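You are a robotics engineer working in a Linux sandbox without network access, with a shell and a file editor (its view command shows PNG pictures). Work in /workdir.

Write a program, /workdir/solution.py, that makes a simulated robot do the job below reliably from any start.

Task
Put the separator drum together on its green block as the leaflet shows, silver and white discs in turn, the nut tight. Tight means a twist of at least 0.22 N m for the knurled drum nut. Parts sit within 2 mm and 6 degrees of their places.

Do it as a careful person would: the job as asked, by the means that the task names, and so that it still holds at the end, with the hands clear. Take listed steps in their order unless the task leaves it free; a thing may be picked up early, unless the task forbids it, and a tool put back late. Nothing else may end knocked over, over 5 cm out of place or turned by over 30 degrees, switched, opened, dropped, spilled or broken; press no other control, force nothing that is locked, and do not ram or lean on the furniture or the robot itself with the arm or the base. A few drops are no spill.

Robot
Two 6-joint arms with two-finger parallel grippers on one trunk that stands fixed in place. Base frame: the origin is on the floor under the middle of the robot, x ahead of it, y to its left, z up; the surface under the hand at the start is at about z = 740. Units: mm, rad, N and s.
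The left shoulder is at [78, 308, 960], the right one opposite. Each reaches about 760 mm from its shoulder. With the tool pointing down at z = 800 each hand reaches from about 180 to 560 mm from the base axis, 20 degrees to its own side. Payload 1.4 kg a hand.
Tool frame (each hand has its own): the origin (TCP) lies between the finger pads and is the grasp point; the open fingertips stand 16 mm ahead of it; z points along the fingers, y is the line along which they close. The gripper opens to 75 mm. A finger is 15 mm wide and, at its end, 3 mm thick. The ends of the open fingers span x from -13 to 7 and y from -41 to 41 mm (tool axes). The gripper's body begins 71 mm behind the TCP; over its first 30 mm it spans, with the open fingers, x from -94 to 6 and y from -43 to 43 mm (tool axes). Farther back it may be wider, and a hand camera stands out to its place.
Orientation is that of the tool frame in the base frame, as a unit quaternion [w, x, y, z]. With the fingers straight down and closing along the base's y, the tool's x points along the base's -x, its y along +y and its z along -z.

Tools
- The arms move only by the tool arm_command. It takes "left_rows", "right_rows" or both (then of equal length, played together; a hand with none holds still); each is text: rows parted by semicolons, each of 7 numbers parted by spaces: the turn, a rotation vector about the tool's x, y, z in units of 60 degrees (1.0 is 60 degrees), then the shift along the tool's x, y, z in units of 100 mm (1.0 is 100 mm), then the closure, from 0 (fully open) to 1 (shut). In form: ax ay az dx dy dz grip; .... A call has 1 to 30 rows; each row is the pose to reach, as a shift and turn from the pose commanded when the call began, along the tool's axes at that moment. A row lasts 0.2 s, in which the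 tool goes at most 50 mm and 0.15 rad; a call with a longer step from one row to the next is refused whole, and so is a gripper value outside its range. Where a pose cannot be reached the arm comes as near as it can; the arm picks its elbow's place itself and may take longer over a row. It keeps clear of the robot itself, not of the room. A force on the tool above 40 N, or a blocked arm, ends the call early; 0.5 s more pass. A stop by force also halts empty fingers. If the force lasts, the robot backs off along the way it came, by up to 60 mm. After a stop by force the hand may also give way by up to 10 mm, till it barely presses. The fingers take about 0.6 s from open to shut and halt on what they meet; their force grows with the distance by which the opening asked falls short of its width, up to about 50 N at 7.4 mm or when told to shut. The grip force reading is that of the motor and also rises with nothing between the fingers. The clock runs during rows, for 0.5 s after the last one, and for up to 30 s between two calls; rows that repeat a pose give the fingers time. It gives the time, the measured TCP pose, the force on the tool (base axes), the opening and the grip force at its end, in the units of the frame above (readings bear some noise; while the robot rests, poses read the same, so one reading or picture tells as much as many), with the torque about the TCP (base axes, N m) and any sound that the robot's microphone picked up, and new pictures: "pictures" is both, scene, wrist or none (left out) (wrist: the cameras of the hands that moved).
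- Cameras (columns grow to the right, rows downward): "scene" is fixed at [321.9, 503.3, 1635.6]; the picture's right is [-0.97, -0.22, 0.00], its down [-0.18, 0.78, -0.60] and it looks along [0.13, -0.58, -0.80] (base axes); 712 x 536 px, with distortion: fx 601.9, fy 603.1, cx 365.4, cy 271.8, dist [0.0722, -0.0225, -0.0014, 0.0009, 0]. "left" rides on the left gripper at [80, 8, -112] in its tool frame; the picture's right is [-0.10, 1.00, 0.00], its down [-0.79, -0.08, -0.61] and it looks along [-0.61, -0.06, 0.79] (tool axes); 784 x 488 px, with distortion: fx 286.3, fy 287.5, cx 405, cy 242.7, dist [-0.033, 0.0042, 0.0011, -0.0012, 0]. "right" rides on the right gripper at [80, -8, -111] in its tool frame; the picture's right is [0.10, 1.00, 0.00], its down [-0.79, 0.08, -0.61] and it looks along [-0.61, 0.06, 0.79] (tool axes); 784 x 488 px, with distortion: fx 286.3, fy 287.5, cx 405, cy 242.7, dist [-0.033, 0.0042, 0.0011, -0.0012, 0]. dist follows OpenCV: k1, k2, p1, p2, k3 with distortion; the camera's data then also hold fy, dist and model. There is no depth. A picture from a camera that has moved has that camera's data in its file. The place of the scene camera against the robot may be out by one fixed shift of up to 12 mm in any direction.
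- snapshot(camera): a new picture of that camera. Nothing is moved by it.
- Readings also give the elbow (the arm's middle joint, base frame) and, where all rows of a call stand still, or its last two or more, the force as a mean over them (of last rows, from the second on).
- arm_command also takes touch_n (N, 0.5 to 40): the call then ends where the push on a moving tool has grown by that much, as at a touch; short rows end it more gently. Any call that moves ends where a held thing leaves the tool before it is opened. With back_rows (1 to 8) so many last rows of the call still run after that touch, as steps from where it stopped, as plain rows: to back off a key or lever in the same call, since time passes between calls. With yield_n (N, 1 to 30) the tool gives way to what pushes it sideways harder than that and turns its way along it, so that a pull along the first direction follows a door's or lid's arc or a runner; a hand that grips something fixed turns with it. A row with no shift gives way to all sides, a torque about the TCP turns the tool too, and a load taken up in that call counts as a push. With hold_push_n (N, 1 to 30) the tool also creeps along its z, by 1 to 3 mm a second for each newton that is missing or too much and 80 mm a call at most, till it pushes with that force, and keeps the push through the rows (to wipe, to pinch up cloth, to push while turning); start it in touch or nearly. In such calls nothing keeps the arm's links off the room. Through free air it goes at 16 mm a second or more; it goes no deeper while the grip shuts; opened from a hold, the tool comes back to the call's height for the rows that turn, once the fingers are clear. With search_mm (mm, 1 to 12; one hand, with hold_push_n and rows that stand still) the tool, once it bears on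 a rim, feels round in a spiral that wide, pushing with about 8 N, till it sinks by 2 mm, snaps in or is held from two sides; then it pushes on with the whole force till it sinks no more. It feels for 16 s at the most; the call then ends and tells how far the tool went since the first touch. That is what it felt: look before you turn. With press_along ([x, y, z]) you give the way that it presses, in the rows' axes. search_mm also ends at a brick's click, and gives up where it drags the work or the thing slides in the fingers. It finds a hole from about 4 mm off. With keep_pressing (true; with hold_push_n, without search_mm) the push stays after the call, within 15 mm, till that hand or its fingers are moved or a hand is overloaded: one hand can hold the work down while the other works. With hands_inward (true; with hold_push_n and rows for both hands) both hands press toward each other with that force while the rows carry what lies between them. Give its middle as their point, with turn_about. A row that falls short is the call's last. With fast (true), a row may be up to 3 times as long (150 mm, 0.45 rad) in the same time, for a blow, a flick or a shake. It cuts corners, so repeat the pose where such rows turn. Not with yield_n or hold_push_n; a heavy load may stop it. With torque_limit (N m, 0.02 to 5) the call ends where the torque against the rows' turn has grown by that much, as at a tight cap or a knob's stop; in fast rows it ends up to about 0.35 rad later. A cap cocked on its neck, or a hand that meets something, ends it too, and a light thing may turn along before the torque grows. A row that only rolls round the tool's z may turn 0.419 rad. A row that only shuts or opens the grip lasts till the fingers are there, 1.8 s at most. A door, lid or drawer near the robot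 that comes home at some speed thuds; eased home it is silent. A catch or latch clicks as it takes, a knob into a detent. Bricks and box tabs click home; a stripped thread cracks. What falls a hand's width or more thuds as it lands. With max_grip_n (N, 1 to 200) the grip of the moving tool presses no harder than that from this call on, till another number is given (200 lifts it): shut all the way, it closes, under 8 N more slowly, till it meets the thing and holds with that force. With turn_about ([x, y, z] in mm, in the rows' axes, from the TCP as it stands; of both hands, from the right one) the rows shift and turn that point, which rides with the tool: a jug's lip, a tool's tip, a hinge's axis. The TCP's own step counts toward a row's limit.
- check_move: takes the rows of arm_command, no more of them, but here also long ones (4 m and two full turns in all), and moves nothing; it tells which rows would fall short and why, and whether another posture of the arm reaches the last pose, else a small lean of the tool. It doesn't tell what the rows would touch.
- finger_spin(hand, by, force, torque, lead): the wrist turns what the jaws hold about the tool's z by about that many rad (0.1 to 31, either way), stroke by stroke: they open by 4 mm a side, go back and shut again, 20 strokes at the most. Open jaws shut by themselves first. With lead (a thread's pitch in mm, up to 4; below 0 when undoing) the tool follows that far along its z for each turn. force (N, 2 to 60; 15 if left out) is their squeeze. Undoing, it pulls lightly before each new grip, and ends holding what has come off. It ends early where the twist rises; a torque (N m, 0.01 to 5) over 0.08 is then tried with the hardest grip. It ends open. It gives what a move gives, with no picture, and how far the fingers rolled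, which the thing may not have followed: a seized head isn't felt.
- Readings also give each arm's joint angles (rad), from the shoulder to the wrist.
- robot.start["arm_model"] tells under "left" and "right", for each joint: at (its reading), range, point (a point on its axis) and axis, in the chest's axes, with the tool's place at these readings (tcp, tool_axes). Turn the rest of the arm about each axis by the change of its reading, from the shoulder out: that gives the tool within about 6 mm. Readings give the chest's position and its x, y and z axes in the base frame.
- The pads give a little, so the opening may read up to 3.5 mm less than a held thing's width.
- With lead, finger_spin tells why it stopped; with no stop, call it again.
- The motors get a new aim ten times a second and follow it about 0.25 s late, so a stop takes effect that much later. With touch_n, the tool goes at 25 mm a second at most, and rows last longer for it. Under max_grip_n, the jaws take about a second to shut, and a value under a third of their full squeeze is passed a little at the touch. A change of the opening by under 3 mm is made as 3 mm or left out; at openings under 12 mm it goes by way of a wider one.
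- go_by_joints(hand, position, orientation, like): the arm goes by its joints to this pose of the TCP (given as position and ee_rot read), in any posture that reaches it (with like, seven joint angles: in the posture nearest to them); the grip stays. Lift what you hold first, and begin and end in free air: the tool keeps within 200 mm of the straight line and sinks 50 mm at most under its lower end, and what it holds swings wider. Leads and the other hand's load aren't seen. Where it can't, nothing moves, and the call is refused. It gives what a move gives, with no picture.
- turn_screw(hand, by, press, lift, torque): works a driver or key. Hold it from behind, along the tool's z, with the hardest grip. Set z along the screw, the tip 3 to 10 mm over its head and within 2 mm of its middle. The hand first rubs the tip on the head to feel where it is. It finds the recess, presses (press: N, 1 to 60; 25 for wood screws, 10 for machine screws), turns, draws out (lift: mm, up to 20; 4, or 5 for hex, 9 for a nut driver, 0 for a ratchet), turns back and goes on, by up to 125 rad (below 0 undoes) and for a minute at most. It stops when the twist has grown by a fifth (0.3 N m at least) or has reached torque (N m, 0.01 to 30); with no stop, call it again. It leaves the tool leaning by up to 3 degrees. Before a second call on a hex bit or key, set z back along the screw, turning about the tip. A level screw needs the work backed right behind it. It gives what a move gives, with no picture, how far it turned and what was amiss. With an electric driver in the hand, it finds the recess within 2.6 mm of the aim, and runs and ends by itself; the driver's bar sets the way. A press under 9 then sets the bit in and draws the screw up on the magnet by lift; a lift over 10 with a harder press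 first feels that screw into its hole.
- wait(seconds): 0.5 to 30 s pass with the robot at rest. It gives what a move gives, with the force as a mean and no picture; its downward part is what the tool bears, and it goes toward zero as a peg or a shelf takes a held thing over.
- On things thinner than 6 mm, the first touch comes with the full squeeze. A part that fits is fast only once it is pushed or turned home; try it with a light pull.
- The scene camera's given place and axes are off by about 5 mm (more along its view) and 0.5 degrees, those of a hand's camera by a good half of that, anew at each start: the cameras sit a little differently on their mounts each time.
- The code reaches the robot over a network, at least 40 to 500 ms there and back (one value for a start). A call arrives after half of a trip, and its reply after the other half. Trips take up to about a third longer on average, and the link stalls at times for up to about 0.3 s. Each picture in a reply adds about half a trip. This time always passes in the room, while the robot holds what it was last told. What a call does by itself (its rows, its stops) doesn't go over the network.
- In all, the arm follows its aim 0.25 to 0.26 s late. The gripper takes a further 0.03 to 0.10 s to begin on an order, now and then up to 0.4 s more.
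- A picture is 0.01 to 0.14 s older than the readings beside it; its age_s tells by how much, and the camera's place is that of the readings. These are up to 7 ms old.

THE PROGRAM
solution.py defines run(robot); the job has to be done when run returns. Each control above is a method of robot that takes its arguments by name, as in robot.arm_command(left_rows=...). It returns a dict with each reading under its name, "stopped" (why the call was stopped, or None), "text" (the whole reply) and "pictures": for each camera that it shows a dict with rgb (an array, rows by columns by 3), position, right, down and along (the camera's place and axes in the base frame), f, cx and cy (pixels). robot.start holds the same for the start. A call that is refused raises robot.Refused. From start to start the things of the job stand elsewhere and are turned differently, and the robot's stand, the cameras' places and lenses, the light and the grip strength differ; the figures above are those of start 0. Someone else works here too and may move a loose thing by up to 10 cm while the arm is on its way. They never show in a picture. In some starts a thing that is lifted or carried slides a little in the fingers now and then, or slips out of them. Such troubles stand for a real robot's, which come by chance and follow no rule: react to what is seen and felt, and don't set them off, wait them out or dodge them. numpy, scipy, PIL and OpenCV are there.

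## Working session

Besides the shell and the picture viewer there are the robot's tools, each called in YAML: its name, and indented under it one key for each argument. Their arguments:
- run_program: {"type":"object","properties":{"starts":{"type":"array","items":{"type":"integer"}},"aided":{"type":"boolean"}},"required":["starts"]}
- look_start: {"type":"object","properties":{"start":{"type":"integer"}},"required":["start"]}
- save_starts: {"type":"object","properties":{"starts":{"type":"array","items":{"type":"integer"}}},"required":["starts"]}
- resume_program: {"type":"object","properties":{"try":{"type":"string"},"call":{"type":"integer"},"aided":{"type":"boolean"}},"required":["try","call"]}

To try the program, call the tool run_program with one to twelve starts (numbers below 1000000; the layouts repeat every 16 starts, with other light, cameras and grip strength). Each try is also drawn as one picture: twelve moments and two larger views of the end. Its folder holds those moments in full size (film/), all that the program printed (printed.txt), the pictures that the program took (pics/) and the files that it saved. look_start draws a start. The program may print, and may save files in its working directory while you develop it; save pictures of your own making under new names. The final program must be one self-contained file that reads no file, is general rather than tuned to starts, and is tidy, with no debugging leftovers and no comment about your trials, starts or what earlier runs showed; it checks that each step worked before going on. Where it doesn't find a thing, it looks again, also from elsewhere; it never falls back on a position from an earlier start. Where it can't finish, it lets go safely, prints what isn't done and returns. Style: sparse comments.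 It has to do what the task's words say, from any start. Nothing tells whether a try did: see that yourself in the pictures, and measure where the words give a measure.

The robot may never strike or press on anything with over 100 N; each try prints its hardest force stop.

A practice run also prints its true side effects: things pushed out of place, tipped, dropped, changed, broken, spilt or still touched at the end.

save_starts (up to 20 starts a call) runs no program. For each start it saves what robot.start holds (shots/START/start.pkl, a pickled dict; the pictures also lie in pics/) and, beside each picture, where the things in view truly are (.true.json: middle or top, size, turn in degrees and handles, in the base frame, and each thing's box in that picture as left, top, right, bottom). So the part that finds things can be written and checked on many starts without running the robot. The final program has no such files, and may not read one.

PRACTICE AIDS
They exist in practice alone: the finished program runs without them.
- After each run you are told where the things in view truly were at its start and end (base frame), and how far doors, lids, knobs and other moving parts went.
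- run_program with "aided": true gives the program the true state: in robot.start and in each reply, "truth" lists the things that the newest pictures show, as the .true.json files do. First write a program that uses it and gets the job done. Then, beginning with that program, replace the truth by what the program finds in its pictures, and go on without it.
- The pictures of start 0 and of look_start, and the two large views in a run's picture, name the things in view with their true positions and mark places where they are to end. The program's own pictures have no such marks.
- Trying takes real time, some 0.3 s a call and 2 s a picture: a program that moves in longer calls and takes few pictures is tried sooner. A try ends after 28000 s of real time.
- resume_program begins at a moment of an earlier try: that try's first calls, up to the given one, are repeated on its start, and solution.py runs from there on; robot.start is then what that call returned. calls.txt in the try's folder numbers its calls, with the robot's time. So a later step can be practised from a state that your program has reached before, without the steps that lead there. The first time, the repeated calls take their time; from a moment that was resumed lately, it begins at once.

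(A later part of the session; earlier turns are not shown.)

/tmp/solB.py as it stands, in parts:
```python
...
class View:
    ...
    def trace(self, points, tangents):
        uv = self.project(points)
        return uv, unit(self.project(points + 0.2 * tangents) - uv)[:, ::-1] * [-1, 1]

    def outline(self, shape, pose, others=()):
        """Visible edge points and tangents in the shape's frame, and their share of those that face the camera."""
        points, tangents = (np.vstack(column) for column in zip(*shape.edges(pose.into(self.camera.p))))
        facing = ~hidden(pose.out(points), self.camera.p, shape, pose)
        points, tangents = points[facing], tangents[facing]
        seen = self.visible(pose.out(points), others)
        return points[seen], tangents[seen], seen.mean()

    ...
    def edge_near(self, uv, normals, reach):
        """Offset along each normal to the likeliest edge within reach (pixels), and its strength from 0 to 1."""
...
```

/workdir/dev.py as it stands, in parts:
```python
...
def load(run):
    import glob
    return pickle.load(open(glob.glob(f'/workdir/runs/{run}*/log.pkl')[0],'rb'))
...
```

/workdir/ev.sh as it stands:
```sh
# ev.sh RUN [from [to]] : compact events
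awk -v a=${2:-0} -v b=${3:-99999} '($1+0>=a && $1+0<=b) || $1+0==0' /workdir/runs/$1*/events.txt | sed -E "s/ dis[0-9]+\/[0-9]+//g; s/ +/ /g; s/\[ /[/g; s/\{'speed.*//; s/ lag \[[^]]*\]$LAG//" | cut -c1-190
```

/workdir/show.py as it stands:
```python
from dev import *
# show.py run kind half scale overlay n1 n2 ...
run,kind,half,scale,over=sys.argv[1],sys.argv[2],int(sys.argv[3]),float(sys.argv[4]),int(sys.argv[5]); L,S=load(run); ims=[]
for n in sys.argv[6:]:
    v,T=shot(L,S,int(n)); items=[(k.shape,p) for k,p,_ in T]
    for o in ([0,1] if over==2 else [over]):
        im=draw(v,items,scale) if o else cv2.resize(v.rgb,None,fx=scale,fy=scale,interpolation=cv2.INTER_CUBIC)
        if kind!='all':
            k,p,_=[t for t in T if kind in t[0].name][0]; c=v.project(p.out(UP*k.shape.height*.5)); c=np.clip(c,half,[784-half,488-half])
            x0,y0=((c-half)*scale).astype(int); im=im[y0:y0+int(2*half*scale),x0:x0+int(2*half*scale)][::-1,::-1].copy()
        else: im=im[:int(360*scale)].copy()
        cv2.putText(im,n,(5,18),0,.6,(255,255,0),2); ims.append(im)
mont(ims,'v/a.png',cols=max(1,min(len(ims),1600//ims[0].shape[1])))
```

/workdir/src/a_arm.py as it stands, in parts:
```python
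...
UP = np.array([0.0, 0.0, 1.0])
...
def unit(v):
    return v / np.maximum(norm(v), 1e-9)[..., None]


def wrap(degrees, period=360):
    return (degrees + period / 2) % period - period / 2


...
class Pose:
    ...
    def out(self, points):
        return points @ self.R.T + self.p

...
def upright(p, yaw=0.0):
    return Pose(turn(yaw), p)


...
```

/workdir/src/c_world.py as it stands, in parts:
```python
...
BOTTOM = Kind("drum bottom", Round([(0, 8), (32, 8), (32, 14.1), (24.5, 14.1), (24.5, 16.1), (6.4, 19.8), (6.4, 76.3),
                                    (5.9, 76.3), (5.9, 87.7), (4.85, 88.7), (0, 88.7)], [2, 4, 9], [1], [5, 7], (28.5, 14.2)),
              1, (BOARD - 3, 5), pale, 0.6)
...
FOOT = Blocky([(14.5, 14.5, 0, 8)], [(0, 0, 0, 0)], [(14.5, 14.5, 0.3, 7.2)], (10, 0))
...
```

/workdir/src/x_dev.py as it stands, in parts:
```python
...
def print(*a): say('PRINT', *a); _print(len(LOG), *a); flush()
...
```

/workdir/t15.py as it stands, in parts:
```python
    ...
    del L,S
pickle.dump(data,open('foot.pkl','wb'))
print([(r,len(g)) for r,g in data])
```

```bash
cd /workdir && cat > t17.py <<'E'
from dev import *
from scipy.ndimage import gaussian_filter1d as gf
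data=pickle.load(open('foot.pkl','rb'))
class B: pass
def view(e):
    v=View(e[1]); v.camera=Pose(*e[2]); v.free=e[3]; return v
def fs(view,base,shift,sig,reach,wp,wh):
    scores=[]; across=unit(np.cross(UP,base.p-view.camera.p))
    for yaw in range(90):
        pose=(base+across*shift)@upright([0,0,0],yaw)
        points,tangents,_=view.outline(FOOT,pose,[(BOTTOM.shape,pose)])
        offset,strength=view.edge_near(*view.trace(pose.out(points),tangents@pose.R.T),reach)
        match,post=strength*np.exp(-(offset/sig)**2),np.abs(tangents[:,2])>.5
        scores.append((match[post].sum()/15,match[~post].sum()/max(len(match),1),post.sum()))
    return np.array(scores)
np.set_printoptions(precision=0,linewidth=250)
run,grp=data[-2]
for e in grp:
    v=view(e); s=fs(v,Pose(*e[4]),0,.8,1.5,1,.5); print(e[0]); print((100*s[12:38,0]).astype(int)); print((100*s[12:38,1]).astype(int)); print(s[12:38,2].astype(int))
print(np.arange(12,38))
for sig,reach in ((.8,1.5),(1.2,2)):
  for sm in (.1,1.5,2.5):
    errs=[]
    for run,grp in data:
        tot=0
        for e in grp:
            s=fs(view(e),Pose(*e[4]),0,sig,reach,1,.5); tot=tot+s[:,0]+.5*s[:,1]
        errs.append(wrap(gf(tot,sm,mode='wrap').argmax()-grp[0][5]-np.mean([wrap(e[5]-grp[0][5],90) for e in grp]),90))
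    print(sig,reach,sm,np.round(errs))
E
OMP_NUM_THREADS=1 timeout 500 python3 t17.py
```

```text
18
[ 4  5  4  6  6 11 19 30 40 47 44 35 22 16 20 30 41 44 38 24 18 14 20 23 24 22]
[23 23 23 23 22 22 23 23 24 26 26 25 26 25 23 29 29 27 26 23 21 28 30 24 20 19]
[15 15 15 15 15 16 16 16 16 16 16 16 16 16 16 12 12 12 12 12 16 16 16 16 16 16]
20
[15 13 12 12  9  8  6  6 10 20 33 40 42 40 39 40 40 37 33 27 21 15 10  7  8  8]
[26 34 38 39 43 38 31 29 27 27 27 30 32 34 34 35 37 37 38 38 37 37 36 35 35 34]
[12 12 12 12 12 12 16 16 16 16 16 16 16 16 16 16 16 16 16 16 16 16 17 17 17 17]
22
[12 11 10  9 11 13 16 25 35 50 53 46 37 37 37 39 42 43 43 42 35 32 28 27 22 20]
[28 28 29 30 30 31 32 33 33 34 34 36 36 36 37 35 38 37 37 36 37 37 35 37 37 36]
[16 16 16 16 16 16 16 16 16 17 17 16 16 16 16 16 16 16 16 16 16 16 16 16 16 16]
[12 13 14 15 16 17 18 19 20 21 22 23 24 25 26 27 28 29 30 31 32 33 34 35 36 37]
0.8 1.5 0.1 [-1.  0.  0. -1. -1. -1. -1. -2. -3. -2. -1.  4.  1.]
0.8 1.5 1.5 [ 0.  0.  1. -1. -1. -1. -1. -1. -2. -2.  0.  4.  2.]
0.8 1.5 2.5 [ 1.  0.  1. -0.  0. -1. -1. -1. -1. -2.  1.  3.  2.]
1.2 2 0.1 [-1.  0.  0. -1. -1. -1. -1. -2.  2. -2. -1. -1.  1.]
1.2 2 1.5 [ 0.  0.  0. -1. -1. -1. -1. -1. -1. -2.  0. -1.  2.]
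1.2 2 2.5 [ 0.  0.  1. -1. -1. -1. -1. -1.  0. -2.  0.  1.  2.]
```

```bash
cd /workdir && sh ev.sh 031_start26 40 72 | grep -v "^ *[0-9.]* [0-9.]* [0-9.]*" ; echo; sh ev.sh 031_start26 342 470 | grep -vE "trim|CHECK"
```

```text
342 move r t666 [435.8 -314.1 830.4] d [46.6 -42. -90.8] err [-0.3 -1.8 -0.1 -0.5 -0.1 -0.1]
343 look r jump [-0.1 0.8 0.2] nut61/1 cov66/0
344 move r t670 [435.9 -306.3 785. ] d [0.5 8.8 -45.5] err [0.3 0.2 0.8 -0.2 -0.1 -0. ]
345 look r jump [0.3 0.3 0.2] nut62/0 cov64/0
346 move r t673 [435.9 -304.3 773.2] d [-0.6 1.6 -12.8] err [-0. 0.9 0.6 -0.2 -0.2 0. ]
346 dip True 0.6 -> 0.6 [0. 0. 0.]
347 grip r [0 40] 58.6 31.9 shift [0. 0. -0.2]
348 move r t677 [435.8 -303.4 803.6] d [0. 0. 30.] err [1. -0.2 -1. -0.1 -0.2 -0. ]
349 look r jump [0.4 0. 0.4] nut61/0 cov71/0
349 held drum cover seen71 local [7.6 0.1 27.6] at [444.7 -299. 775.7] tilt 9.5 open 58.6 true tilt 10 err [-2.8 -0.3 1.4]
350 move l t682 [307.5 389.1 945.3] d [-191.2 314.4 56.2] err [0.5 -1.1 -1.2 -0.3 0.1 -0.2]
352 move r t692 [497.1 67.4 895.9] d [59.9 371. 92.9] err [0.7 0.8 0.9 0.2 -0.2 -0.1]
353 look r jump [-0.3 -0.2 -0.9] blo44/0 con58/4 rin59/1 cov60/0 bot52/2
353 held drum cover seen60 local [7.6 0.1 27.6] at [503.2 72.7 868.3] tilt 0.2 open 58.6 true tilt 0 err [-0.2 -0.5 1.5]
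354 move r t695 [497.1 67.1 876. ] d [-0.3 -1. -20. ] err [2.5 0.9 2.7 0.3 -0.4 0.1]
355 move r t697 [497.1 67. 858.8] d [-2.5 -0.9 -19.9] err [1.4 1.3 0.5 0.5 -0.4 -0.1]
356 move r t699 [497.1 67. 839.4] d [-1.4 -1.4 -19.9] err [1.2 1.3 2.1 0.4 -0.3 -0. ]
357 move r t700 [497.1 67. 837.6] d [-1.2 -1.3 -3.9] err [1.2 1.4 2.5 0.4 -0.4 -0. ]
358 shake [0.8 -1.4 -4.7]
359 look r jump [0.5 -1. -0.6] blo43/2 rin53/1 cov63/0 UNSEEN:drum bottom
359 held drum cover seen63 local [7.7 0.1 27.6] at [505.6 70.5 807.2] tilt 1.1 open 58.6 true tilt 1 err [-1.1 -0.5 1.3]
360 move r t705 [497.9 67.7 828.6] d [-1.6 1.8 -6.2] err [2.3 0.6 4.8 0.4 -0.5 -0.2]
371 look r jump [-0.7 0.6 -0. ] blo44/1 rin56/0 cov63/0 UNSEEN:drum bottom
371 held drum cover seen63 local [7.7 0.1 27.6] at [504.5 73.9 806.2] tilt 0.5 open 58.6 true tilt 1 err [-0.9 -0.6 1.3]
375 dip False 16.2 -> 13.1 [0.9 1.1 -3.1]
376 shake [0.4 0.5 -0.7]
376 MISSED [0. 0. 88.7]
377 move r t727 [496.8 66.8 828.6] d [-3.2 -3.8 -1.4] err [3.8 3.2 2.6 0.6 -0.7 0.2]
378 look r jump [0.4 -0.2 0.2] blo43/1 rin59/0 cov57/3 bot55/1
378 held drum cover seen57 local [8.3 0. 27.4] at [506.6 74.3 803.7] tilt 1.3 open 58.6 true tilt 1 err [-0.2 -0.4 0.9]
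379 move r t730 [496.3 66.4 828.5] d [-4.7 -3.3 -2.9] err [3.3 2.8 3.7 0.9 -0.8 -0.2]
380 look r jump [0.2 -0.4 -0.1] blo44/1 rin54/0 cov62/0 bot55/0
380 held drum cover seen62 local [8.4 0. 27.3] at [506.2 74.2 804.8] tilt 1.2 open 58.6 true tilt 1 err [-0.4 -0.5 0.9]
381 move r t732 [495.8 65.5 828.9] d [-4.1 -3.4 -3.2] err [3.8 2.9 3.5 0.6 -1. 0.2]
382 look r jump [-0.1 -0.1 -0. ] blo45/0 rin52/1 cov61/0 bot55/0
382 held drum cover seen61 local [8.4 0. 27.2] at [505.9 73.4 805.1] tilt 1.2 open 58.6 true tilt 1 err [-0.8 -1.1 1.3]
383 move r t735 [495.7 65.1 829.2] d [-3.9 -3.1 -3.2] err [3.7 1.6 3.4 0.6 -0.8 -0.3]
384 look r jump [-0.3 0.2 0.1] blo44/1 rin52/0 cov60/0 bot55/0
384 held drum cover seen60 local [8.4 0. 27.2] at [505.2 72.1 805.5] tilt 1.0 open 58.6 true tilt 1 err [-0.3 -0.5 0.7]
395 look r jump [-0.3 0.1 0. ] blo44/1 rin49/0 cov60/0 UNSEEN:drum bottom
395 held drum cover seen60 local [8.4 0. 27.1] at [503.6 72.1 806.3] tilt 0.7 open 58.6 true tilt 1 err [-0.8 -0.4 0.5]
399 dip False 15.8 -> 13.0 [1.6 1.4 -2.8]
400 shake [1.1 1. -1.4]
400 MISSED [-0.9 1.2 88.7]
401 move r t757 [498.3 67.7 828.9] d [-2.1 -1.7 -0.4] err [2.3 2.6 2.1 0.6 -0.8 0.2]
412 look r jump [0.2 -0.5 -0.2] blo44/1 rin55/0 cov54/7 UNSEEN:drum bottom
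412 held drum cover seen54 local [9.4 -0. 26.7] at [505.2 73.3 803.4] tilt 2.6 open 58.6 true tilt 3 err [-0.1 0.1 0.5]
413 move r t770 [498. 67.6 828.7] d [-1.9 -1.4 -2.2] err [1.7 1.2 2.5 0.2 -0.3 -0.1]
424 look r jump [0.2 0.2 0.7] blo43/1 rin49/0 cov53/1 UNSEEN:drum bottom
424 held drum cover seen53 local [9.5 -0. 26.5] at [505.1 73.4 804.5] tilt 0.1 open 58.6 true tilt 0 err [-0.2 -0.8 0.7]
425 dip True 14.0 -> 0.1 [-2.1 -1.8 -13.9]
426 move r t785 [496.5 66.2 802.8] d [0. 0. -15.1] err [1. 1.2 1.7 0.1 -0.2 0.2]
427 grip r [80.7] 74.7 0.0 shift [-0. -0. -0.]
428 move r t790 [497.5 67.4 883.5] d [0. 0. 79.] err [0.4 0.6 -0.8 0. 0.1 0.2]
429 look r jump [-0. -0.5 -0.1] blo41/2 cov45/0
429 == REPORT drum cover seen local [0.2 -0.2 19.4] tilt 0.4 ('drum cover', array([0., 1.]), [774.0, 833.0], 1, 111.0)
429 STEP start_nut []
429 PLAN drum nut [496.5 -149.2 750.2] right swing 0 pitch 25 [] knurled drum nut
430 move r t792 [498. 67.7 883.5] d [0. 0. 1.5] err [0.6 0.6 1.6 0.1 -0.1 0. ]
431 grip r [56] 55.6 0.0 shift [0.1 0.1 0.5]
432 move r t798 [490.6 -151.6 805.7] d [-8.1 -220. -79.9] err [0.6 0.3 -1.2 0. 0.1 0.1]
433 look r jump [1.4 0.4 1.1] blo59/0 nut65/1 cov53/1
434 move r t801 [490.7 -151.4 779.7] d [-1.9 -0.6 -26. ] err [0.5 1.6 1.6 -0.2 -0. 0.1]
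435 look r jump [-0.8 -0.2 -1.1] blo56/1 nut67/1 cov56/0
436 move r t804 [490.7 -151.3 767.8] d [0.3 -1.2 -12.5] err [0.9 -0.2 1. -0.3 0.1 0.1]
436 dip True 0.9 -> 0.9 [0. 0. 0.]
437 grip r [0 30] 33.8 27.4 shift [-0.9 -0.2 -1.7]
438 move r t809 [490.6 -151.7 797. ] d [0. 0. 30.] err [-0.3 -0.1 -3.3 -0.2 0.6 0. ]
439 look r jump [0.5 0.1 0.3] blo60/0 nut78/0 cov49/0
439 held drum nut seen78 local [0.7 0. 18.3] at [497.2 -149.4 777.1] tilt 0.6 open 33.8 true tilt 1 err [-0.8 -0.6 -0.3]
440 move r t815 [490.2 -151.4 792.1] d [-0.6 0.2 -2. ] err [-0.5 1.7 -0.8 -0. 0.2 -0. ]
441 look r jump [0.3 0.2 0.4] blo58/0 nut78/0 cov54/0
441 held drum nut seen78 local [0.6 -0. 18.4] at [496.6 -147.1 774.6] tilt 0.1 open 33.8 true tilt 0 err [-0.4 -0.3 0.3]
442 move r t818 [490.1 -151.5 767.2] d [0.1 -2. -24.5] err [0.6 0.8 1.1 -0. 0.1 -0.2]
444 dip True 1.0 -> 0.9 [0. 0. -0.1]
445 grip r [48.2] 47.9 0.0 shift [-0. 0. 0.]
446 move r t827 [490.7 -150.7 885.1] d [0. 0. 116.9] err [0.2 0.1 -1.6 -0.2 0.3 0. ]
446 PRINT the drum is out of reach with this grip; trying again
446 PLAN drum nut [497.4 -148.3 751.1] right swing 0 pitch 25 [] knurled drum nut
447 move r t829 [490.8 -150.6 885.1] d [0. 0. 1.6] err [0.2 0.1 -1.2 0. -0.1 0. ]
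448 grip r [56] 55.8 0.1 shift [-0. -0. -0.]
449 move r t834 [491.3 -150.5 806.7] d [0.2 0. -77.3] err [-0.6 1.2 1. -0.1 0.2 0.1]
450 look r jump [0.1 0.2 -0.3] blo59/0 nut66/0 cov52/0
451 move r t837 [490.4 -151. 780. ] d [-0.4 -2. -27.3] err [1.7 0.5 2. -0.1 -0.2 -0.1]
452 look r jump [-0. -0.3 -0.1] blo58/0 nut63/1 cov56/0
453 move r t840 [490.6 -150.8 767.6] d [-1.5 -0.1 -14.2] err [1.6 0. 2. -0.2 -0.1 -0.1]
453 dip True 2.0 -> 2.0 [0. 0. 0.]
454 grip r [0 30] 33.8 27.0 shift [-1.2 -0.3 -1.8]
455 move r t845 [490.9 -151. 797.9] d [0. 0. 30.] err [-1.2 -0.4 -3.7 -0.2 0.7 -0. ]
456 look r jump [0.3 0.1 0.2] blo59/0 nut77/0 cov47/0
456 held drum nut seen77 local [1.8 -0. 18.9] at [495.9 -149.2 776.4] tilt 0.9 open 33.8 true tilt 1 err [-1.1 -0.4 0. ]
457 move r t853 [497.6 67.2 886.8] d [7.5 218.5 92.4] err [0. 0.9 -0. -0.4 -0. 0.1]
458 look r jump [0.1 -0.1 -0.3] blo49/0 nut76/0 cov47/0 bot57/5
458 held drum nut seen76 local [1.8 -0. 19. ] at [502.5 72.1 868.5] tilt 0.7 open 33.8 true tilt 1 err [0.5 -0. 0.1]
459 move r t856 [498.3 67.5 870.5] d [0.6 -0.5 -16. ] err [0. -1.3 -3.1 -0.3 0.5 -0.1]
465 look r jump [0.3 0.9 1.5] blo49/1 rin53/0 nut78/0 cov47/0 bot57/1
465 held drum nut seen78 local [1.8 -0. 19. ] at [505.2 74.2 868.7] tilt 1.0 open 33.8 true tilt 1 err [1.1 -0.1 -0.6]
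466 move r t864 [498.3 67.4 870.5] d [-1.9 -2.2 -16.1] err [-2.8 -1.3 -6.1 -0.8 0.8 -0. ]
```

```bash
cd /workdir && sh ev.sh 031_start27 470 531 | grep -vE "CHECK"; python3 show.py 031_start27 all 0 1 1 500 503 506 528
```

```text
470 move r t965 [447.8 -145.2 881.5] d [0. 0. 31.1] err [3.3 0.6 3.8 0.3 -0.9 -0.1]
471 grip r [56] 56.2 0.2 shift [-0.5 -0.3 -0.3]
472 move r t971 [526.2 -339.7 806. ] d [75.6 -194.8 -79. ] err [-0.7 0.4 -0.6 0. -0.1 -0.1]
473 look r jump [0.6 0.9 -0.2] blo48/2 nut74/1
474 move r t974 [526.2 -339.8 780. ] d [0.3 -1.5 -25.2] err [0.7 0.4 0.6 0.1 -0.2 0. ]
475 look r jump [-0.1 0.5 -0.3] nut72/1
476 move r t978 [526.2 -339.9 768. ] d [-0.7 -1. -12.3] err [1.2 0.6 1.5 0.2 -0.2 0. ]
476 dip True 1.5 -> 1.5 [0. 0. 0.]
477 grip r [0 30] 34.2 30.8 shift [-1.1 -0.7 -2.3]
478 move r t983 [526.3 -340. 797.2] d [0. 0. 30.] err [-0.4 -0.2 -4.2 0. 0.6 -0. ]
479 look r jump [0.3 0. 0.6] blo45/0 nut82/0
479 held drum nut seen82 local [1.5 0.2 18.4] at [531. -340.4 775.7] tilt 0.8 open 34.2 true tilt 1 err [0.3 -0.3 0.4]
480 move r t991 [510. -120.2 885.8] d [-16.3 220. 92.2] err [1.5 0.1 -0.7 0.1 0.3 0. ]
481 look r jump [0.7 -0.1 0.8] blo56/2 nut76/0 cov59/4 bot65/2
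481 held drum nut seen76 local [1.5 0.2 18.3] at [516.6 -118.1 868.2] tilt 0.3 open 34.2 true tilt 0 err [0.7 0.1 -0.1]
482 move r t994 [511. -119.8 869.4] d [-1.2 0.4 -16.5] err [0.9 0.3 0. 0. 0.1 0.1]
485 trim 1.05 -> 0.33 in 3
486 look r jump [-0.3 -0.1 -1. ] blo57/1 rin64/0 nut74/0 cov59/2 bot69/0
486 held drum nut seen74 local [1.5 0.2 18.3] at [514.8 -118. 850.4] tilt 0.5 open 34.2 true tilt 0 err [-0.1 0.2 0.2]
491 trim 0.50 -> 0.28 in 5
492 look r jump [-0. 0.1 -0.1] blo58/0 rin64/0 nut74/0 cov61/1 bot69/0
492 held drum nut seen74 local [1.5 0.2 18.3] at [515.3 -118. 850.5] tilt 0.4 open 34.2 true tilt 0 err [0.3 0.2 0.2]
493 dip True 4.8 -> 0.5 [-1. -0.4 -4.3]
494 grip r [48.2] 48.2 0.1 shift [-0. -0. -0.1]
495 move r t1011 [510. -120.4 885.6] d [0. 0. 21.8] err [0.2 0.1 -1.5 0.1 -0.1 -0. ]
496 look r jump [-0.3 -0.2 0.4] blo57/0 nut69/0 cov62/0 bot71/0
496 == REPORT drum nut seen local [0.2 -0.1 86.9] tilt 0.2 ('knurled drum nut', array([0., 0.]), [843.0, 856.0], 0, 175.0)
496 STEP <lambda> []
497 move r t1014 [509.9 -120.5 885.6] d [0. 0. 1.1] err [0.1 0. -0.8 0. -0. 0. ]
498 grip r [75.] 74.9 0.0 shift [0.3 0.1 0.5]
499 move r t1020 [448. -144.6 805.3] d [-62.3 -24.3 -80. ] err [-2. -0.8 -3.3 -0.1 0.6 0. ]
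500 look r jump [1. 0.2 1.3] blo48/0 rin59/0 nut55/0 cov54/0
501 move r t1026 [307.5 -389.1 945.3] d [-139.6 -243.9 141.9] err [0.4 -0.5 -1. 0.2 0.1 0.1]
502 move l t1032 [461.9 -69.7 805.3] d [153.1 -461. -143. ] err [-2.4 -0.5 -4.4 0.5 0.4 -0.1]
503 look l jump [0.8 -0. -0.7] blo36/2 rin50/0 nut60/1 cov48/1
503 ring_seated False
503 == REPORT sealing ring seen local [1.1 -0.2 14.1] tilt 0.5 ('rubber sealing ring', array([0., 1.]), [770.0, 775.0], 0, 45.0)
503 == REPORT drum cover seen local [-0.5 -0.9 18.9] tilt 0.6 ('drum cover', array([1., 1.]), [774.0, 833.0], 1, 32.0)
504 move l t1041 [307.5 389.1 945.3] d [-152.8 459.3 145.1] err [-1.7 -0.2 -0.4 -0.2 0.4 -0.2]
505 move r t1045 [507.4 -120.2 857.7] d [199.3 269.6 -87.2] err [-1.6 0.9 -4.2 0.1 0.3 0.1]
506 ASTRAY drum bottom [-5.7 -3.9 -0.2 -0.4 0.5 0. ]
506 look r jump [-0. 0.6 -0.3] blo56/0 rin63/0 nut66/0 cov56/0 bot73/15
507 move r t1050 [516.7 -118.6 794.4] d [11. 0.2 -58.8] err [0.1 0.5 0.9 -0.1 -0. 0.3]
507 trim 0.46 -> 0.46 in 0
508 look r jump [-0.1 -0. -0. ] blo51/0 nut62/1 bot56/1
509 trim 2.07 -> 0.57 in 1
510 look r jump [0.1 -0.4 -0.1] blo50/1 nut60/0 bot50/0
512 trim 1.18 -> 0.63 in 2
513 look r jump [-0.3 0.9 0. ] blo48/4 nut66/0 bot53/0
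516 trim 1.24 -> 0.66 in 3
517 look r jump [0.1 -0.8 0.2] blo49/3 nut56/1 bot52/0
518 trim 1.35 -> 0.59 in 1
519 look r jump [-0.2 0.8 0.1] blo51/3 nut69/0 bot52/0
523 dip False 7.2 -> 1.9 [-1.6 -0.6 -5.3]
524 grip r [64] 64.1 1.4 shift [2.2 -0.8 1.6]
525 grip r [75.] 74.9 0.1 shift [-0.3 -0.2 -0.5]
526 move r t1078 [518. -119.6 883.7] d [0. 0. 91.9] err [0.8 -0.2 -1.5 -0.1 -0. -0.1]
527 move r t1083 [456.1 -143.8 806.4] d [-62.7 -24. -75.8] err [-2.1 -3. -3.7 -0.2 0.5 -0.2]
528 ASTRAY drum cover [0.5 2.9 -1.2 0.2 0.3 0. ]
528 look r jump [3.4 -1.2 2.1] rin65/0 nut53/7 cov58/13 UNSEEN:block
529 move r t1089 [307.5 -389.1 945.3] d [-149.9 -241.1 140.5] err [-0. 0.5 -1.4 0.2 0.2 0.5]
530 move l t1096 [468.1 -69.2 806.5] d [160. -460.2 -141.4] err [-5.3 0.7 -4.3 0.3 0.4 -0.2]
531 look l jump [3. 1.7 -0.1] nut57/9 cov48/5 UNSEEN:block UNSEEN:sealing ring
531 ring_seated True
531 == REPORT sealing ring UNSEEN local [-0.5 -0.8 15.4] tilt 0.6 ('rubber sealing ring', array([0., 1.]), [770.0, 774.0], 0, 45.0)
531 == REPORT drum cover seen local [-0.1 1. 17.1] tilt 0.1 ('drum cover', array([1., 0.]), [774.0, 832.0], 0, 30.0)
531 PRINT The drum is together and its nut is tight.
531 EXCESS blo -0.03(0.13) con -0.43(0.19) hol 0.06(0.19) rin 0.31(0.14) nut 0.24(0.27) cov 0.21(0.23) bot 0.08(0.14) dis -0.17(0.17) dis -0.30(0.17) dis 0.14(0.23) dis 0.35(0.26) dis -0.39(
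```

```bash
cd /workdir && for r in 029_start6 030_start1 031_start27; do echo "## $r"; a=$(grep "STEP fit_part \['drum cover" runs/$r/events.txt | awk '{print $1}'); b=$(grep "STEP start_nut" runs/$r/events.txt | awk '{print $1}'); sh ev.sh $r $((a+8)) $b | grep -E "move|held|dip|trim|shake|REPORT|MISS" | cut -c1-150; done; cat tr.py
```

```text
## 029_start6
328 move r t712 [495.5 -192.7 778.9] d [-2.1 -0.7 -13.5] err [1.4 -0.1 1.2 0. -0.2 -0. ]
328 dip True 1.2 -> 1.2 [0. 0. 0.]
330 move r t716 [496.4 -192.9 809.1] d [0. 0. 30.] err [-0.9 -0.3 -2.2 -0.1 0.3 0. ]
331 held drum cover seen63 local [6. 0.1 28.4] at [499.5 -192. 778.1] tilt 0.5 open 58.1 true tilt 0 err [-0.4 0.9 1.3]
332 move r t724 [505.7 -41.4 897.6] d [10. 151.6 90.8] err [0.8 0.9 1.1 0.3 -0.3 0.2]
333 held drum cover seen62 local [6.1 0.1 28.4] at [510.1 -38.3 869.8] tilt 0.1 open 58.1 true tilt 1 err [1. 0.5 1. ]
334 move r t727 [505.6 -41.9 878.6] d [-0.9 -1.4 -20. ] err [0.4 0.5 -0.5 0. -0.1 0.1]
335 move r t729 [505.5 -42.1 858. ] d [-0.5 -0.7 -20. ] err [1.2 0.9 1.2 0.2 -0.3 0. ]
336 move r t732 [505.5 -42.3 839.3] d [-1.2 -1. -20. ] err [-0.7 -0.2 -1.2 0. 0. -0.1]
337 held drum cover seen59 local [6. 0.1 28.5] at [508.5 -40.2 809.2] tilt 0.1 open 58.1 true tilt 1 err [0.5 -0.3 0.5]
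338 move r t735 [506.4 -41.5 830.2] d [1.6 1. -7.8] err [0.8 0. 1.8 0.4 -0.4 -0.1]
338 trim 0.45 -> 0.45 in 0
339 held drum cover seen57 local [6. 0.1 28.5] at [511.3 -39. 803. ] tilt 0.5 open 58.1 true tilt 1 err [1.1 -0.3 0.2]
340 dip True 12.6 -> 2.4 [-2.2 -1.3 -10.2]
341 move r t740 [505.2 -42.8 804.3] d [0.5 0.2 -17.3] err [0.9 -0. 0.3 0.1 -0.3 -0.1]
343 move r t745 [507.2 -42.2 885.5] d [0. 0. 80.9] err [-0.6 -0.8 -1.5 -0.3 0.3 0.1]
344 == REPORT drum cover seen local [0.6 -0.4 19.3] tilt 0.7 ('drum cover', array([1., 0.]), [774.0, 833.0], 1, 16.0)
345 move r t748 [506.8 -42.8 885.5] d [0. 0. 1.9] err [0.5 0.1 -0.9 0. -0.2 0.1]
347 move r t755 [553. -252.7 806. ] d [46.8 -209.4 -78.9] err [0.5 -1.1 0.6 0.1 -0.1 -0.2]
349 move r t758 [552.8 -252.6 780.1] d [-1.1 1. -26.9] err [1.6 0.4 2. 0. -0.5 0.1]
351 move r t762 [552.6 -252.6 768.1] d [-1.8 -0.4 -13.6] err [-1.7 0.1 -0.8 -0. 0.3 0.1]
351 dip True -0.8 -> -0.8 [0. 0. 0.]
353 move r t767 [551.3 -252.2 797.3] d [0. 0. 30.] err [-2.5 -0.3 -3.9 -0.1 0.5 0. ]
354 held drum nut seen74 local [-0.2 -0.1 18.4] at [555.3 -251.9 776.1] tilt 0.2 open 33.9 true tilt 0 err [-1.5 0.2 0.6]
355 move r t775 [503.3 -43.3 886.2] d [-45.7 209.1 92.8] err [-1.6 -0.1 -1.3 -0.1 0.4 0.2]
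356 held drum nut seen75 local [-0.3 -0. 18.7] at [508. -40.2 868.4] tilt 0.7 open 33.9 true tilt 1 err [1.3 0. -0.1]
357 move r t778 [504. -43.1 869.8] d [1.6 0.2 -16.1] err [1. 0.4 0.7 0.3 0. 0. ]
361 trim 1.01 -> 0.06 in 4
362 held drum nut seen74 local [-0.2 -0. 18.7] at [509.2 -40. 850.8] tilt 0.6 open 33.9 true tilt 0 err [1.6 0.1 0.4]
363 dip True 4.4 -> 2.3 [-0.5 -0.3 -2.1]
365 move r t790 [503.2 -43.6 885.6] d [0. 0. 19.5] err [-0.1 -0. -1.2 -0.2 0.3 0. ]
366 == REPORT drum nut seen local [0. -0.4 86.3] tilt 0.9 ('knurled drum nut', array([0., 0.]), [843.0, 856.0], 0, 24.0)
367 move r t792 [503. -43.7 885.6] d [0. 0. 1.3] err [0.1 0.1 -1.1 0. -0. 0. ]
369 move r t799 [446.9 -76.5 806.3] d [-55.8 -32.6 -78.6] err [-3.7 -1.4 -3.5 -0.4 0.5 0.3]
371 move r t806 [307.5 -389.1 945.3] d [-136.4 -310.9 141.6] err [-0.9 0.1 -1.5 0.1 0.2 0. ]
372 move l t807 [310.4 390.7 948.9] d [0. 0. 0.] err [-0.5 0.2 0.4 -0.1 0.2 -0. ]
374 move l t815 [452.2 2.2 806.3] d [142.2 -388.8 -143.1] err [-2.9 -0.6 -2.1 0.2 0.5 -0.2]
375 == REPORT sealing ring seen local [-0.3 -0.3 13.6] tilt 0.2 ('rubber sealing ring', array([0., 0.]), [770.0, 775.0], 0, 29.0)
375 == REPORT drum cover seen local [0.8 0.4 17.7] tilt 0.1 ('drum cover', array([1., 0.]), [774.0, 833.0], 1, 16.0)
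376 move l t822 [307.5 389.1 945.3] d [-140.7 386.1 143.1] err [1. -0.8 0.6 -0.1 0. 0.1]
377 move r t824 [307.7 -389.9 945. ] d [0. 0. 0.] err [-0.1 -0.4 -0.5 0.1 0.3 0. ]
379 move r t831 [504. -43.8 886.3] d [195.9 347. -59.1] err [-0.9 1.3 1.7 0.3 0.3 0.1]
381 move r t835 [504.1 -43.5 861.4] d [-0.1 -0.7 -25.6] err [0.9 1. 1.4 0.2 -0.3 0.2]
382 move r t838 [507.3 -46. 861.4] d [2.3 -3.5 -1.4] err [-0. -0.7 2.5 0.2 -0.1 -0. ]
384 move r t846 [503.6 -39.5 861. ] d [-3.7 6.8 -2.6] err [0.6 -0.5 2.5 -0.1 -0.2 0.2]
386 move r t853 [507.3 -46. 861. ] d [3.3 -6.4 -2.1] err [-0.9 -1.3 0.4 -0.1 0.1 -0. ]
388 move r t860 [503.6 -39.5 860.6] d [-3.6 7.4 -2.2] err [0. -0.6 1.9 -0.4 -0. 0.5]
390 move r t867 [507.3 -46. 860.6] d [3.5 -6.4 -2. ] err [-0.3 -1.2 0.1 -0.2 0.2 -0.1]
392 move r t875 [503.6 -39.5 860.1] d [-4.3 7.4 -2. ] err [0.4 -1. 1.6 -0.6 -0.1 0.5]
395 move r t883 [507.4 -46. 860.2] d [3.4 -6.8 -1. ] err [-0.4 -1.7 1. -0.1 0.1 -0.3]
397 move r t891 [503.7 -39.5 859.8] d [-4.1 7.8 -2.7] err [-0.1 -0.9 2.4 -0.5 -0.1 0.7]
399 move r t898 [507.4 -46. 859.8] d [3.8 -6. -1.9] err [0.3 -0.8 -0.1 -0. 0. -0.3]
401 move r t906 [503.7 -39.5 859.4] d [-4.1 7.4 -1.8] err [0.3 -0.9 1.7 -0.4 -0.1 0.4]
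403 move r t913 [507.4 -46. 859.4] d [3.4 -6. -1.8] err [-0.2 -1.1 -0.4 -0.2 0. -0.1]
405 move r t920 [503.7 -39.5 858.9] d [-4. 7.4 -1.3] err [0.3 -1. 1.4 -0.4 -0. 0.6]
408 move r t928 [507.4 -46.1 858.9] d [3.7 -6.7 -0.4] err [-0.1 -0.4 0.4 -0.1 0. -0.1]
410 move r t936 [503.7 -39.6 858.5] d [-4.1 7.6 -2.3] err [0. -0.8 2.5 -0.5 -0.3 0.5]
412 move r t943 [507.4 -46.1 858.5] d [3.8 -6. -1.8] err [0.1 -1.5 -0.7 -0.1 0.1 -0.2]
414 move r t950 [503.7 -39.6 858. ] d [-4.1 7.6 -2.1] err [-0.7 -0.9 1. -0.4 -0.2 0.6]
416 move r t958 [507.4 -46.1 858. ] d [4. -6.1 -0.8] err [-0.7 -1.2 -0.1 -0.1 0.1 -0.1]
418 move r t965 [503.7 -39.6 857.6] d [-4.1 7.1 -1.7] err [0.1 -0.9 1.4 -0.4 -0.3 0.5]
421 move r t974 [507.4 -46.1 857.7] d [3.6 -6.5 -0.7] err [0.1 -1. 0.6 0. 0.1 -0. ]
423 move r t981 [503.7 -39.6 857.2] d [-4.2 7. -2.4] err [0.5 -0.4 2.5 -0.3 -0.1 0.6]
425 move r t988 [507.4 -46.1 857.2] d [3. -6.7 -2.6] err [-0.6 -1.2 -0.4 -0.1 0.2 -0.2]
427 move r t996 [503.7 -39.6 856.8] d [-4. 7.3 -1.6] err [0.3 -0.8 1.5 -0.4 -0.2 0.3]
429 move r t1003 [507.4 -46.1 856.8] d [3.4 -5.9 -1.6] err [-0.7 -0.9 0. -0. 0.1 -0.3]
431 move r t1010 [503.7 -39.6 856.3] d [-4. 7.2 -1.9] err [0.2 -1. 1.8 -0.4 -0.1 0.6]
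434 move r t1019 [507.4 -46.2 856.4] d [3.2 -6.4 -1.1] err [0.1 -0.9 0.1 -0.1 0. -0.1]
436 move r t1026 [503.6 -39.7 856. ] d [-4.3 7.1 -1.7] err [0.6 -1.1 2.2 -0.4 -0.2 0.5]
438 move r t1033 [507.4 -46.2 856. ] d [3.6 -6.7 -2.1] err [-0.6 -0.4 -0.9 -0.1 0.1 -0. ]
440 move r t1041 [503.6 -39.7 855.5] d [-4.1 6.7 -1.5] err [0.9 -0.6 2.4 -0.3 -0.4 0.4]
442 move r t1048 [507.4 -46.2 855.5] d [3.7 -5.7 -1.3] err [-0.9 -1.6 -0.2 -0.2 0.2 -0.1]
444 move r t1055 [503.6 -39.7 855.1] d [-4.4 6.8 -2.9] err [0.2 -1. 1.5 -0.4 -0.3 0.6]
447 move r t1064 [507.3 -46.2 855.1] d [4.2 -6.1 -1.1] err [-0.1 -1. 0.5 -0.3 0.3 -0.3]
449 move r t1071 [503.6 -39.7 854.7] d [-4.4 7. -1.9] err [-0. -1.2 0.2 -0.6 -0.1 0.6]
451 move r t1078 [507.3 -46.2 854.7] d [3.5 -5.9 -0.4] err [-1.3 -1.1 0.4 -0.1 0. -0.1]
453 move r t1086 [503.6 -39.7 854.3] d [-3.9 7.3 -1.9] err [0.2 -0.9 1.8 -0.4 -0.3 0.5]
455 move r t1093 [507.3 -46.2 854.3] d [3.5 -6. -1.8] err [0. -0.5 0.2 -0.1 0.1 -0.1]
457 move r t1100 [503.6 -39.7 853.8] d [-4.2 7.1 -2.2] err [0.2 -0.8 2.1 -0.4 -0.2 0.4]
460 move r t1109 [507.3 -46.2 853.9] d [3.5 -6.1 -1.5] err [-0.8 -1.1 0.6 0. 0.1 -0. ]
462 move r t1116 [503.6 -39.7 853.4] d [-3.9 7.4 -2.4] err [0.2 -0.6 2.6 -0.3 -0.2 0.5]
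464 move r t1123 [507.3 -46.2 853.4] d [3.4 -6.4 -2.7] err [-0.7 -1.3 -0.1 -0.2 0.2 -0.2]
466 move r t1130 [503.6 -39.7 853. ] d [-4.1 7.6 -2.1] err [-0.1 -1. 2. -0.2 -0.3 0.7]
468 move r t1138 [507.3 -46.2 853. ] d [4.8 -5.8 -2. ] err [-0.4 -0.4 0.6 -0.1 0.1 -0.2]
470 move r t1145 [503.6 -39.7 852.5] d [-4.2 7. -1.8] err [0.2 -1.2 1.7 -0.3 -0.3 0.2]
473 move r t1154 [507.3 -46.3 852.4] d [3.7 -6.1 -1.8] err [-0.2 -0.6 0.1 -0.3 0.1 -0.1]
475 move r t1161 [503.5 -39.8 852. ] d [-3.5 8.1 -0.5] err [-0.9 -1.2 0.3 -0.4 -0. 0.6]
477 move r t1168 [507.3 -46.3 852. ] d [4.6 -5.8 -0.3] err [-0.5 -1.1 0.6 -0. 0. -0.3]
479 move r t1176 [503.5 -39.8 851.6] d [-4.1 7.2 -2.5] err [0.5 -0.4 2.6 -0.3 -0.4 0.5]
481 move r t1182 [507.3 -46.3 851.6] d [3.3 -6.8 -2.5] err [-1.4 -0.7 0. -0.1 0.2 -0.2]
483 move r t1190 [503.5 -39.8 851.1] d [-4.3 7. -2. ] err [-0.2 -1.2 0.7 -0.5 -0.4 0.5]
486 move r t1198 [507.2 -46.3 851.4] d [4.9 -5.4 -1.4] err [-1. -1.5 0.2 -0.2 0. -0.3]
488 move r t1205 [503.5 -39.8 851. ] d [-4. 7.6 -2.4] err [-0.5 -0.3 2.1 -0.4 -0.4 1.6]
491 move r t1214 [507.2 -46.3 851.3] d [4.9 -7. -1.4] err [0.1 -0.2 1.1 -0.1 -0.1 -0.1]
493 move r t1218 [506.8 -46.2 851.3] d [-0.7 0.3 -1.2] err [0.7 0.1 2.8 0. -0.5 2.8]
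494 move r t1221 [506.6 -46.1 851.3] d [-0.9 -0. -2.8] err [0.3 0.7 2.8 -0.1 -0.7 2.9]
495 move r t1224 [506.4 -46. 851.3] d [-0.5 -0.7 -2.8] err [1. 1. 2.9 0.3 -0.9 2.1]
496 move r t1227 [506.1 -45.9 851.3] d [-1.2 -0.9 -2.9] err [1.5 1.5 2.2 0.6 -0.7 1.8]
497 move r t1230 [505.9 -45.8 851.3] d [-1.7 -1.4 -2.2] err [2.3 2.6 1.9 0.5 -0.7 1.2]
498 move r t1234 [505.6 -45.5 851.3] d [-2.7 -2.3 -1.9] err [2.8 3.1 2.8 0.7 -1. 1.7]
499 move r t1236 [505.4 -45.4 851.3] d [-3. -2.9 -2.8] err [2.9 3.1 2.3 0.5 -1. 2.6]
500 move r t1239 [505.2 -45.2 851.3] d [-3.1 -2.9 -2.3] err [2.7 3.6 2.7 0.2 -1.5 3.4]
501 move r t1242 [505. -45.1 851.3] d [-2.8 -3.4 -2.7] err [3. 2.9 2.3 0.3 -1.3 4.2]
502 move r t1244 [508. -42.2 853.6] d [0. 0. 0.] err [0.2 0.1 -0. 0. -0.1 -0. ]
504 move r t1248 [507.2 -43.6 885.5] d [0. 0. 33.2] err [-0.8 -1.6 -2.2 -0.2 0.3 -0.1]
505 == REPORT drum nut seen local [0.3 -0.1 75.6] tilt 0.5 ('knurled drum nut', array([0., 0.]), [832.0, 845.0], 0, 9.0)
506 move r t1254 [307.5 -389.1 945.3] d [-198.9 -344.3 61.7] err [-0.9 -0.4 -0.6 0.3 0.2 0.2]
## 030_start1
329 move r t649 [384.9 -265.6 778.5] d [-0.3 0.1 -11.9] err [-0.6 -0.4 -0. 0. -0.1 -0.1]
329 dip True -0.0 -> -0.0 [0. 0. 0.]
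331 move r t653 [384. -265.9 808.1] d [0. 0. 30.] err [1. -0. -1.5 -0. 0. 0. ]
332 held drum cover seen73 local [4.3 0.2 28.3] at [391.2 -265. 778.9] tilt 0.0 open 58.7 true tilt 0 err [0.9 -0.2 0.2]
333 move r t660 [433.8 -64.8 896.1] d [48.3 200.9 89.2] err [0.8 -1.2 0.9 0.2 -0.5 -0. ]
334 held drum cover seen67 local [4.4 0.2 28.2] at [439.6 -63.3 868.3] tilt 0.4 open 58.7 true tilt 1 err [1.1 -0.4 0.6]
335 move r t664 [433.8 -64.9 876.3] d [-0.8 1.6 -20. ] err [0.4 -1. -1.9 0.1 -0.1 -0.3]
336 move r t665 [433.8 -64.9 854.4] d [-0.4 1. -20. ] err [0.6 -0.1 1.8 0.3 -0.4 -0. ]
337 move r t667 [433.8 -64.9 837.8] d [-0.6 0.1 -18.4] err [1.3 0.5 1.8 0.3 -0.4 0. ]
338 held drum cover seen64 local [4.4 0.2 28.2] at [439.9 -60.9 811.4] tilt 0.5 open 58.7 true tilt 1 err [0.4 -1.1 0.6]
339 move r t670 [435. -64.3 828.7] d [0. -0. -10.5] err [0.6 0.8 1.8 0.2 -0.4 0.1]
339 trim 0.55 -> 0.55 in 0
340 held drum cover seen63 local [4.3 0.3 28.2] at [440.4 -60.2 802.4] tilt 0.5 open 58.7 true tilt 1 err [-0.1 -0.4 0.7]
341 dip True 12.6 -> 0.3 [-2.8 -1.8 -12.3]
342 move r t674 [433.8 -65. 802.9] d [1.6 0.7 -15.2] err [0.2 0.5 1.8 0.2 -0.2 0.1]
344 move r t679 [435. -63.8 885.5] d [0. 0. 80.7] err [-0.2 -1.6 -2.2 -0.1 0.2 -0.1]
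345 == REPORT drum cover seen local [0.2 -0.4 19.3] tilt 0.3 ('drum cover', array([0., 0.]), [774.0, 833.0], 0, 145.0)
## 031_start27
438 move r t893 [414.9 -81.4 919.6] d [20.1 189.6 2.6] err [0.8 0. 1.3 0.2 -0.1 0.1]
440 move r t899 [307.5 -389.1 945.3] d [-107.6 -307.7 24.4] err [1.4 -1.3 0.3 -0.3 -0.3 -0. ]
441 move l t903 [414.9 61.5 919.6] d [18.2 -167.8 -1.1] err [-0.5 -0.6 1.1 -0.1 0.1 -0.3]
443 move r t908 [343.7 -293.1 831.1] d [34.6 97.4 -114.7] err [-1.3 -0.7 -2.6 -0.3 0.5 0.1]
445 move r t912 [352.7 -294. 785.2] d [9.9 -1.8 -43.6] err [-0.1 -0.6 -1.1 -0.1 0.1 0.2]
447 move r t915 [355. -294.1 773.4] d [2.5 0.3 -10.5] err [-0.8 0.1 -0. -0.1 0.1 -0. ]
447 dip True -0.0 -> -0.0 [0. 0. 0.]
449 move r t920 [354.9 -293.7 803.5] d [0. 0. 30.] err [2.4 -0.3 -1. -0.1 -0.3 -0. ]
450 held drum cover seen68 local [5.2 0.2 28.8] at [368.2 -293.6 775.4] tilt 11.0 open 58.0 true tilt 11 err [0. 0.7 1.1]
451 move l t925 [307.5 389.1 945.3] d [-107.7 329.6 24.7] err [-1.7 -0. -0.4 0.2 0.2 0.1]
452 move r t932 [509.5 -120.3 896.8] d [151.8 173.6 94.1] err [1.3 -1.5 2. -0.1 -0.4 -0. ]
453 held drum cover seen68 local [5.2 0.2 28.8] at [515.8 -120. 869.6] tilt 0.5 open 58.0 true tilt 1 err [-0.1 -0.7 0.9]
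454 move r t935 [509.5 -120.3 878.5] d [-1.4 1.8 -20. ] err [1.9 -0.4 1.3 -0. -0.4 -0. ]
455 move r t938 [509.4 -120.3 859.8] d [-2. 0.4 -20. ] err [2.5 -0.1 1.5 0.1 -0.5 0. ]
456 move r t940 [509.3 -120.3 841.4] d [-2.6 0.1 -19.9] err [1.8 -0.1 1.2 0.1 -0.5 0. ]
457 move r t941 [509.3 -120.3 838.5] d [-1.8 0.1 -4.1] err [1.9 0.4 0.7 0.1 -0.4 -0. ]
458 held drum cover seen66 local [5.2 0.3 28.8] at [516.3 -117.5 810. ] tilt 0.4 open 58.0 true tilt 1 err [0.3 -0.3 0.3]
459 move r t944 [510.6 -119.9 829.5] d [-0.7 -0.1 -9.4] err [1.8 0.8 2.3 0.1 -0.5 0. ]
461 trim 1.42 -> 0.36 in 2
462 held drum cover seen63 local [5.2 0.3 28.9] at [516.1 -117.3 802.6] tilt 0.2 open 58.0 true tilt 0 err [0.2 -0.1 -0.1]
463 dip True 13.0 -> 1.2 [-2.7 -1.1 -11.8]
464 move r t952 [509.2 -120.2 803.7] d [1.2 0.5 -16.1] err [1. 0.7 1.5 0.1 -0.1 0.1]
466 move r t956 [511. -119.2 885.5] d [0. 0. 82.4] err [0.4 0.6 -2. 0.1 0.3 -0.2]
468 move r t962 [448.5 -144.4 853.5] d [-63.3 -25.7 -30.4] err [-1. -1. -3.6 -0.2 0.6 0.2]
469 == REPORT drum cover seen local [-0.6 -0.8 18.9] tilt 0.8 ('drum cover', array([1., 1.]), [774.0, 833.0], 1, 32.0)
from dev import *
# tr.py RUN n0 n1 names... : truth per look
L,S=load(sys.argv[1])
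for n,(name,kw,r) in enumerate(L,1):
    if int(sys.argv[2])<=n<=int(sys.argv[3]) and r.get('truth') and r['pictures']:
        print(n,' | '.join('%s %s z%s t%d y%d'%(t['name'].split()[-1],' '.join('%d'%x for x in t['centre']),'-'.join('%d'%x for x in t['foot_top_z']),t['tilt'],t['yaw']) for t in r['truth'] if any(k in t['name'] for k in sys.argv[4:])))
```

```bash
cd /workdir && LAG=xx sh ev.sh 031_start26 457 498 | cut -c1-170; grep -E "PLAN" runs/031_start26/events.txt | sed -E 's/ +/ /g' | cut -c1-80 | head -20
```

```text
457 move r t853 [497.6 67.2 886.8] d [7.5 218.5 92.4] err [0. 0.9 -0. -0.4 -0. 0.1] lag [4 -9 40 -24 -17 -11]
458 look r jump [0.1 -0.1 -0.3] blo49/0 nut76/0 cov47/0 bot57/5
458 held drum nut seen76 local [1.8 -0. 19. ] at [502.5 72.1 868.5] tilt 0.7 open 33.8 true tilt 1 err [0.5 -0. 0.1]
459 move r t856 [498.3 67.5 870.5] d [0.6 -0.5 -16. ] err [0. -1.3 -3.1 -0.3 0.5 -0.1] lag [-5 -54 29 -34 -12 12]
464 trim 1.01 -> 0.03 in 5
465 look r jump [0.3 0.9 1.5] blo49/1 rin53/0 nut78/0 cov47/0 bot57/1
465 held drum nut seen78 local [1.8 -0. 19. ] at [505.2 74.2 868.7] tilt 1.0 open 33.8 true tilt 1 err [1.1 -0.1 -0.6]
466 move r t864 [498.3 67.4 870.5] d [-1.9 -2.2 -16.1] err [-2.8 -1.3 -6.1 -0.8 0.8 -0. ] lag [5 -53 17 -33 9 -13]
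476 trim 2.35 -> 1.62 in 10
477 look r jump [0. -0.5 -0.4] nut76/0 cov44/0 UNSEEN:block UNSEEN:drum bottom
477 held drum nut seen76 local [1.8 0. 19.1] at [505.9 73.3 906.6] tilt 2.7 open 33.8 true tilt 3 err [0.6 -0.1 -0.7]
478 move r t878 [498.3 67.4 870.5] d [-2. -1.1 -53.8] err [-0. 0. -5.8 -0.4 0.4 -0.1] lag [-8 7 32 -31 -15 0]
479 trim 1.13 -> 0.14 in 1
480 look r jump [1.6 1. 3.3] blo48/1 rin53/0 nut76/0 cov46/0 bot63/2
480 held drum nut seen76 local [1.8 0. 19.1] at [504.2 72.3 852.1] tilt 0.1 open 33.8 true tilt 1 err [0.2 0.1 -0.3]
489 trim 1.45 -> 0.32 in 9
490 look r jump [-0.2 -0.5 -0.7] nut79/0 cov42/0 UNSEEN:block UNSEEN:drum bottom
490 held drum nut seen79 local [1.8 0. 19.1] at [506.3 73.9 916.7] tilt 3.6 open 33.8 true tilt 4 err [0.9 0.4 -0.7]
491 move r t895 [498.3 67.3 870.5] d [-2.2 -1.5 -63.7] err [0.3 0.4 -3.7 -0.2 0.2 0.2] lag [-1 13 28 -28 -13 -8]
493 trim 1.21 -> 0.27 in 2
494 look r jump [0.1 0.2 0.7] blo49/0 rin54/0 nut75/0 cov46/0 bot54/2
494 held drum nut seen75 local [1.8 0. 19.1] at [503.9 72.5 859. ] tilt 0.2 open 33.8 true tilt 1 err [0.8 0.3 -0.3]
495 dip True 12.6 -> -0.7 [0. 0. -13.3] lag [-1 5 20 -12 0 0]
496 grip r [48.2] 48.8 0.0 shift [1.4 1.2 2.6]
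497 move r t902 [500.6 69.5 885.1] d [0. 0. 18.6] err [-0.8 -0.7 -18.3 -0.3 0.3 -0. ] lag [-1 -33 30 -10 0 1]
498 look r jump [-0.3 -0.2 -1.2] blo48/0 rin53/1 nut70/1 cov49/0 bot63/2
498 == REPORT drum nut seen local [0. -0.2 86.8] tilt 0.6 ('knurled drum nut', array([0., 0.]), [843.0, 856.0], 0, 21.0)
498 STEP <lambda> []
498 CHECKPOINT call 497 real 2654
 5 PLAN drum bottom [527. -49.6 749. ] left swing 0 pitch 30 [] drum bottom
 40 PLAN sealing ring [ 442.4 -210.3 759.2] right swing 0 pitch 25 [] rubber sea
 56 PLAN sealing ring [ 441.5 -211. 760.2] right swing 0 pitch 25 [] rubber seal
100 PLAN disc holder [ 535.5 -210.8 750.1] right swing 0 pitch 30 [] disc holder
143 PLAN disc [410.2 298.7 762.3] left swing 0 pitch 20 [3.2] silver disc
170 PLAN disc [397.5 218.6 762.3] left swing 0 pitch 20 [0.9 0.8 2.1 0.8] white 
196 PLAN disc [421.8 376.9 762.3] left swing 0 pitch 20 [3.6 6.8 7.5 6.1 7.1 7.8
220 PLAN disc [470.8 207.2 762.3] left swing 0 pitch 20 [1.8 1. 1.2 3. 3.2 1.2 1
242 PLAN disc [495.1 365.3 762.2] left swing 0 pitch 20 [ 4.9 7.6 8.7 8.2 11.5 1
266 PLAN disc [555.8 274.9 762.2] left swing 0 pitch 20 [] white disc
297 PLAN disc [543.5 196.3 762.1] left swing 0 pitch 20 [ 4.3 5.5 5.6 4.2 4.4 5.
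319 PLAN red cone [482.5 286.3 762.5] left swing 0 pitch 20 [] red dividing cone
341 PLAN drum cover [ 443.6 -299.9 746.1] right swing 0 pitch 30 [] drum cover
429 PLAN drum nut [ 496.5 -149.2 750.2] right swing 0 pitch 25 [] knurled drum n
446 PLAN drum nut [ 497.4 -148.3 751.1] right swing 0 pitch 25 [] knurled drum n
```

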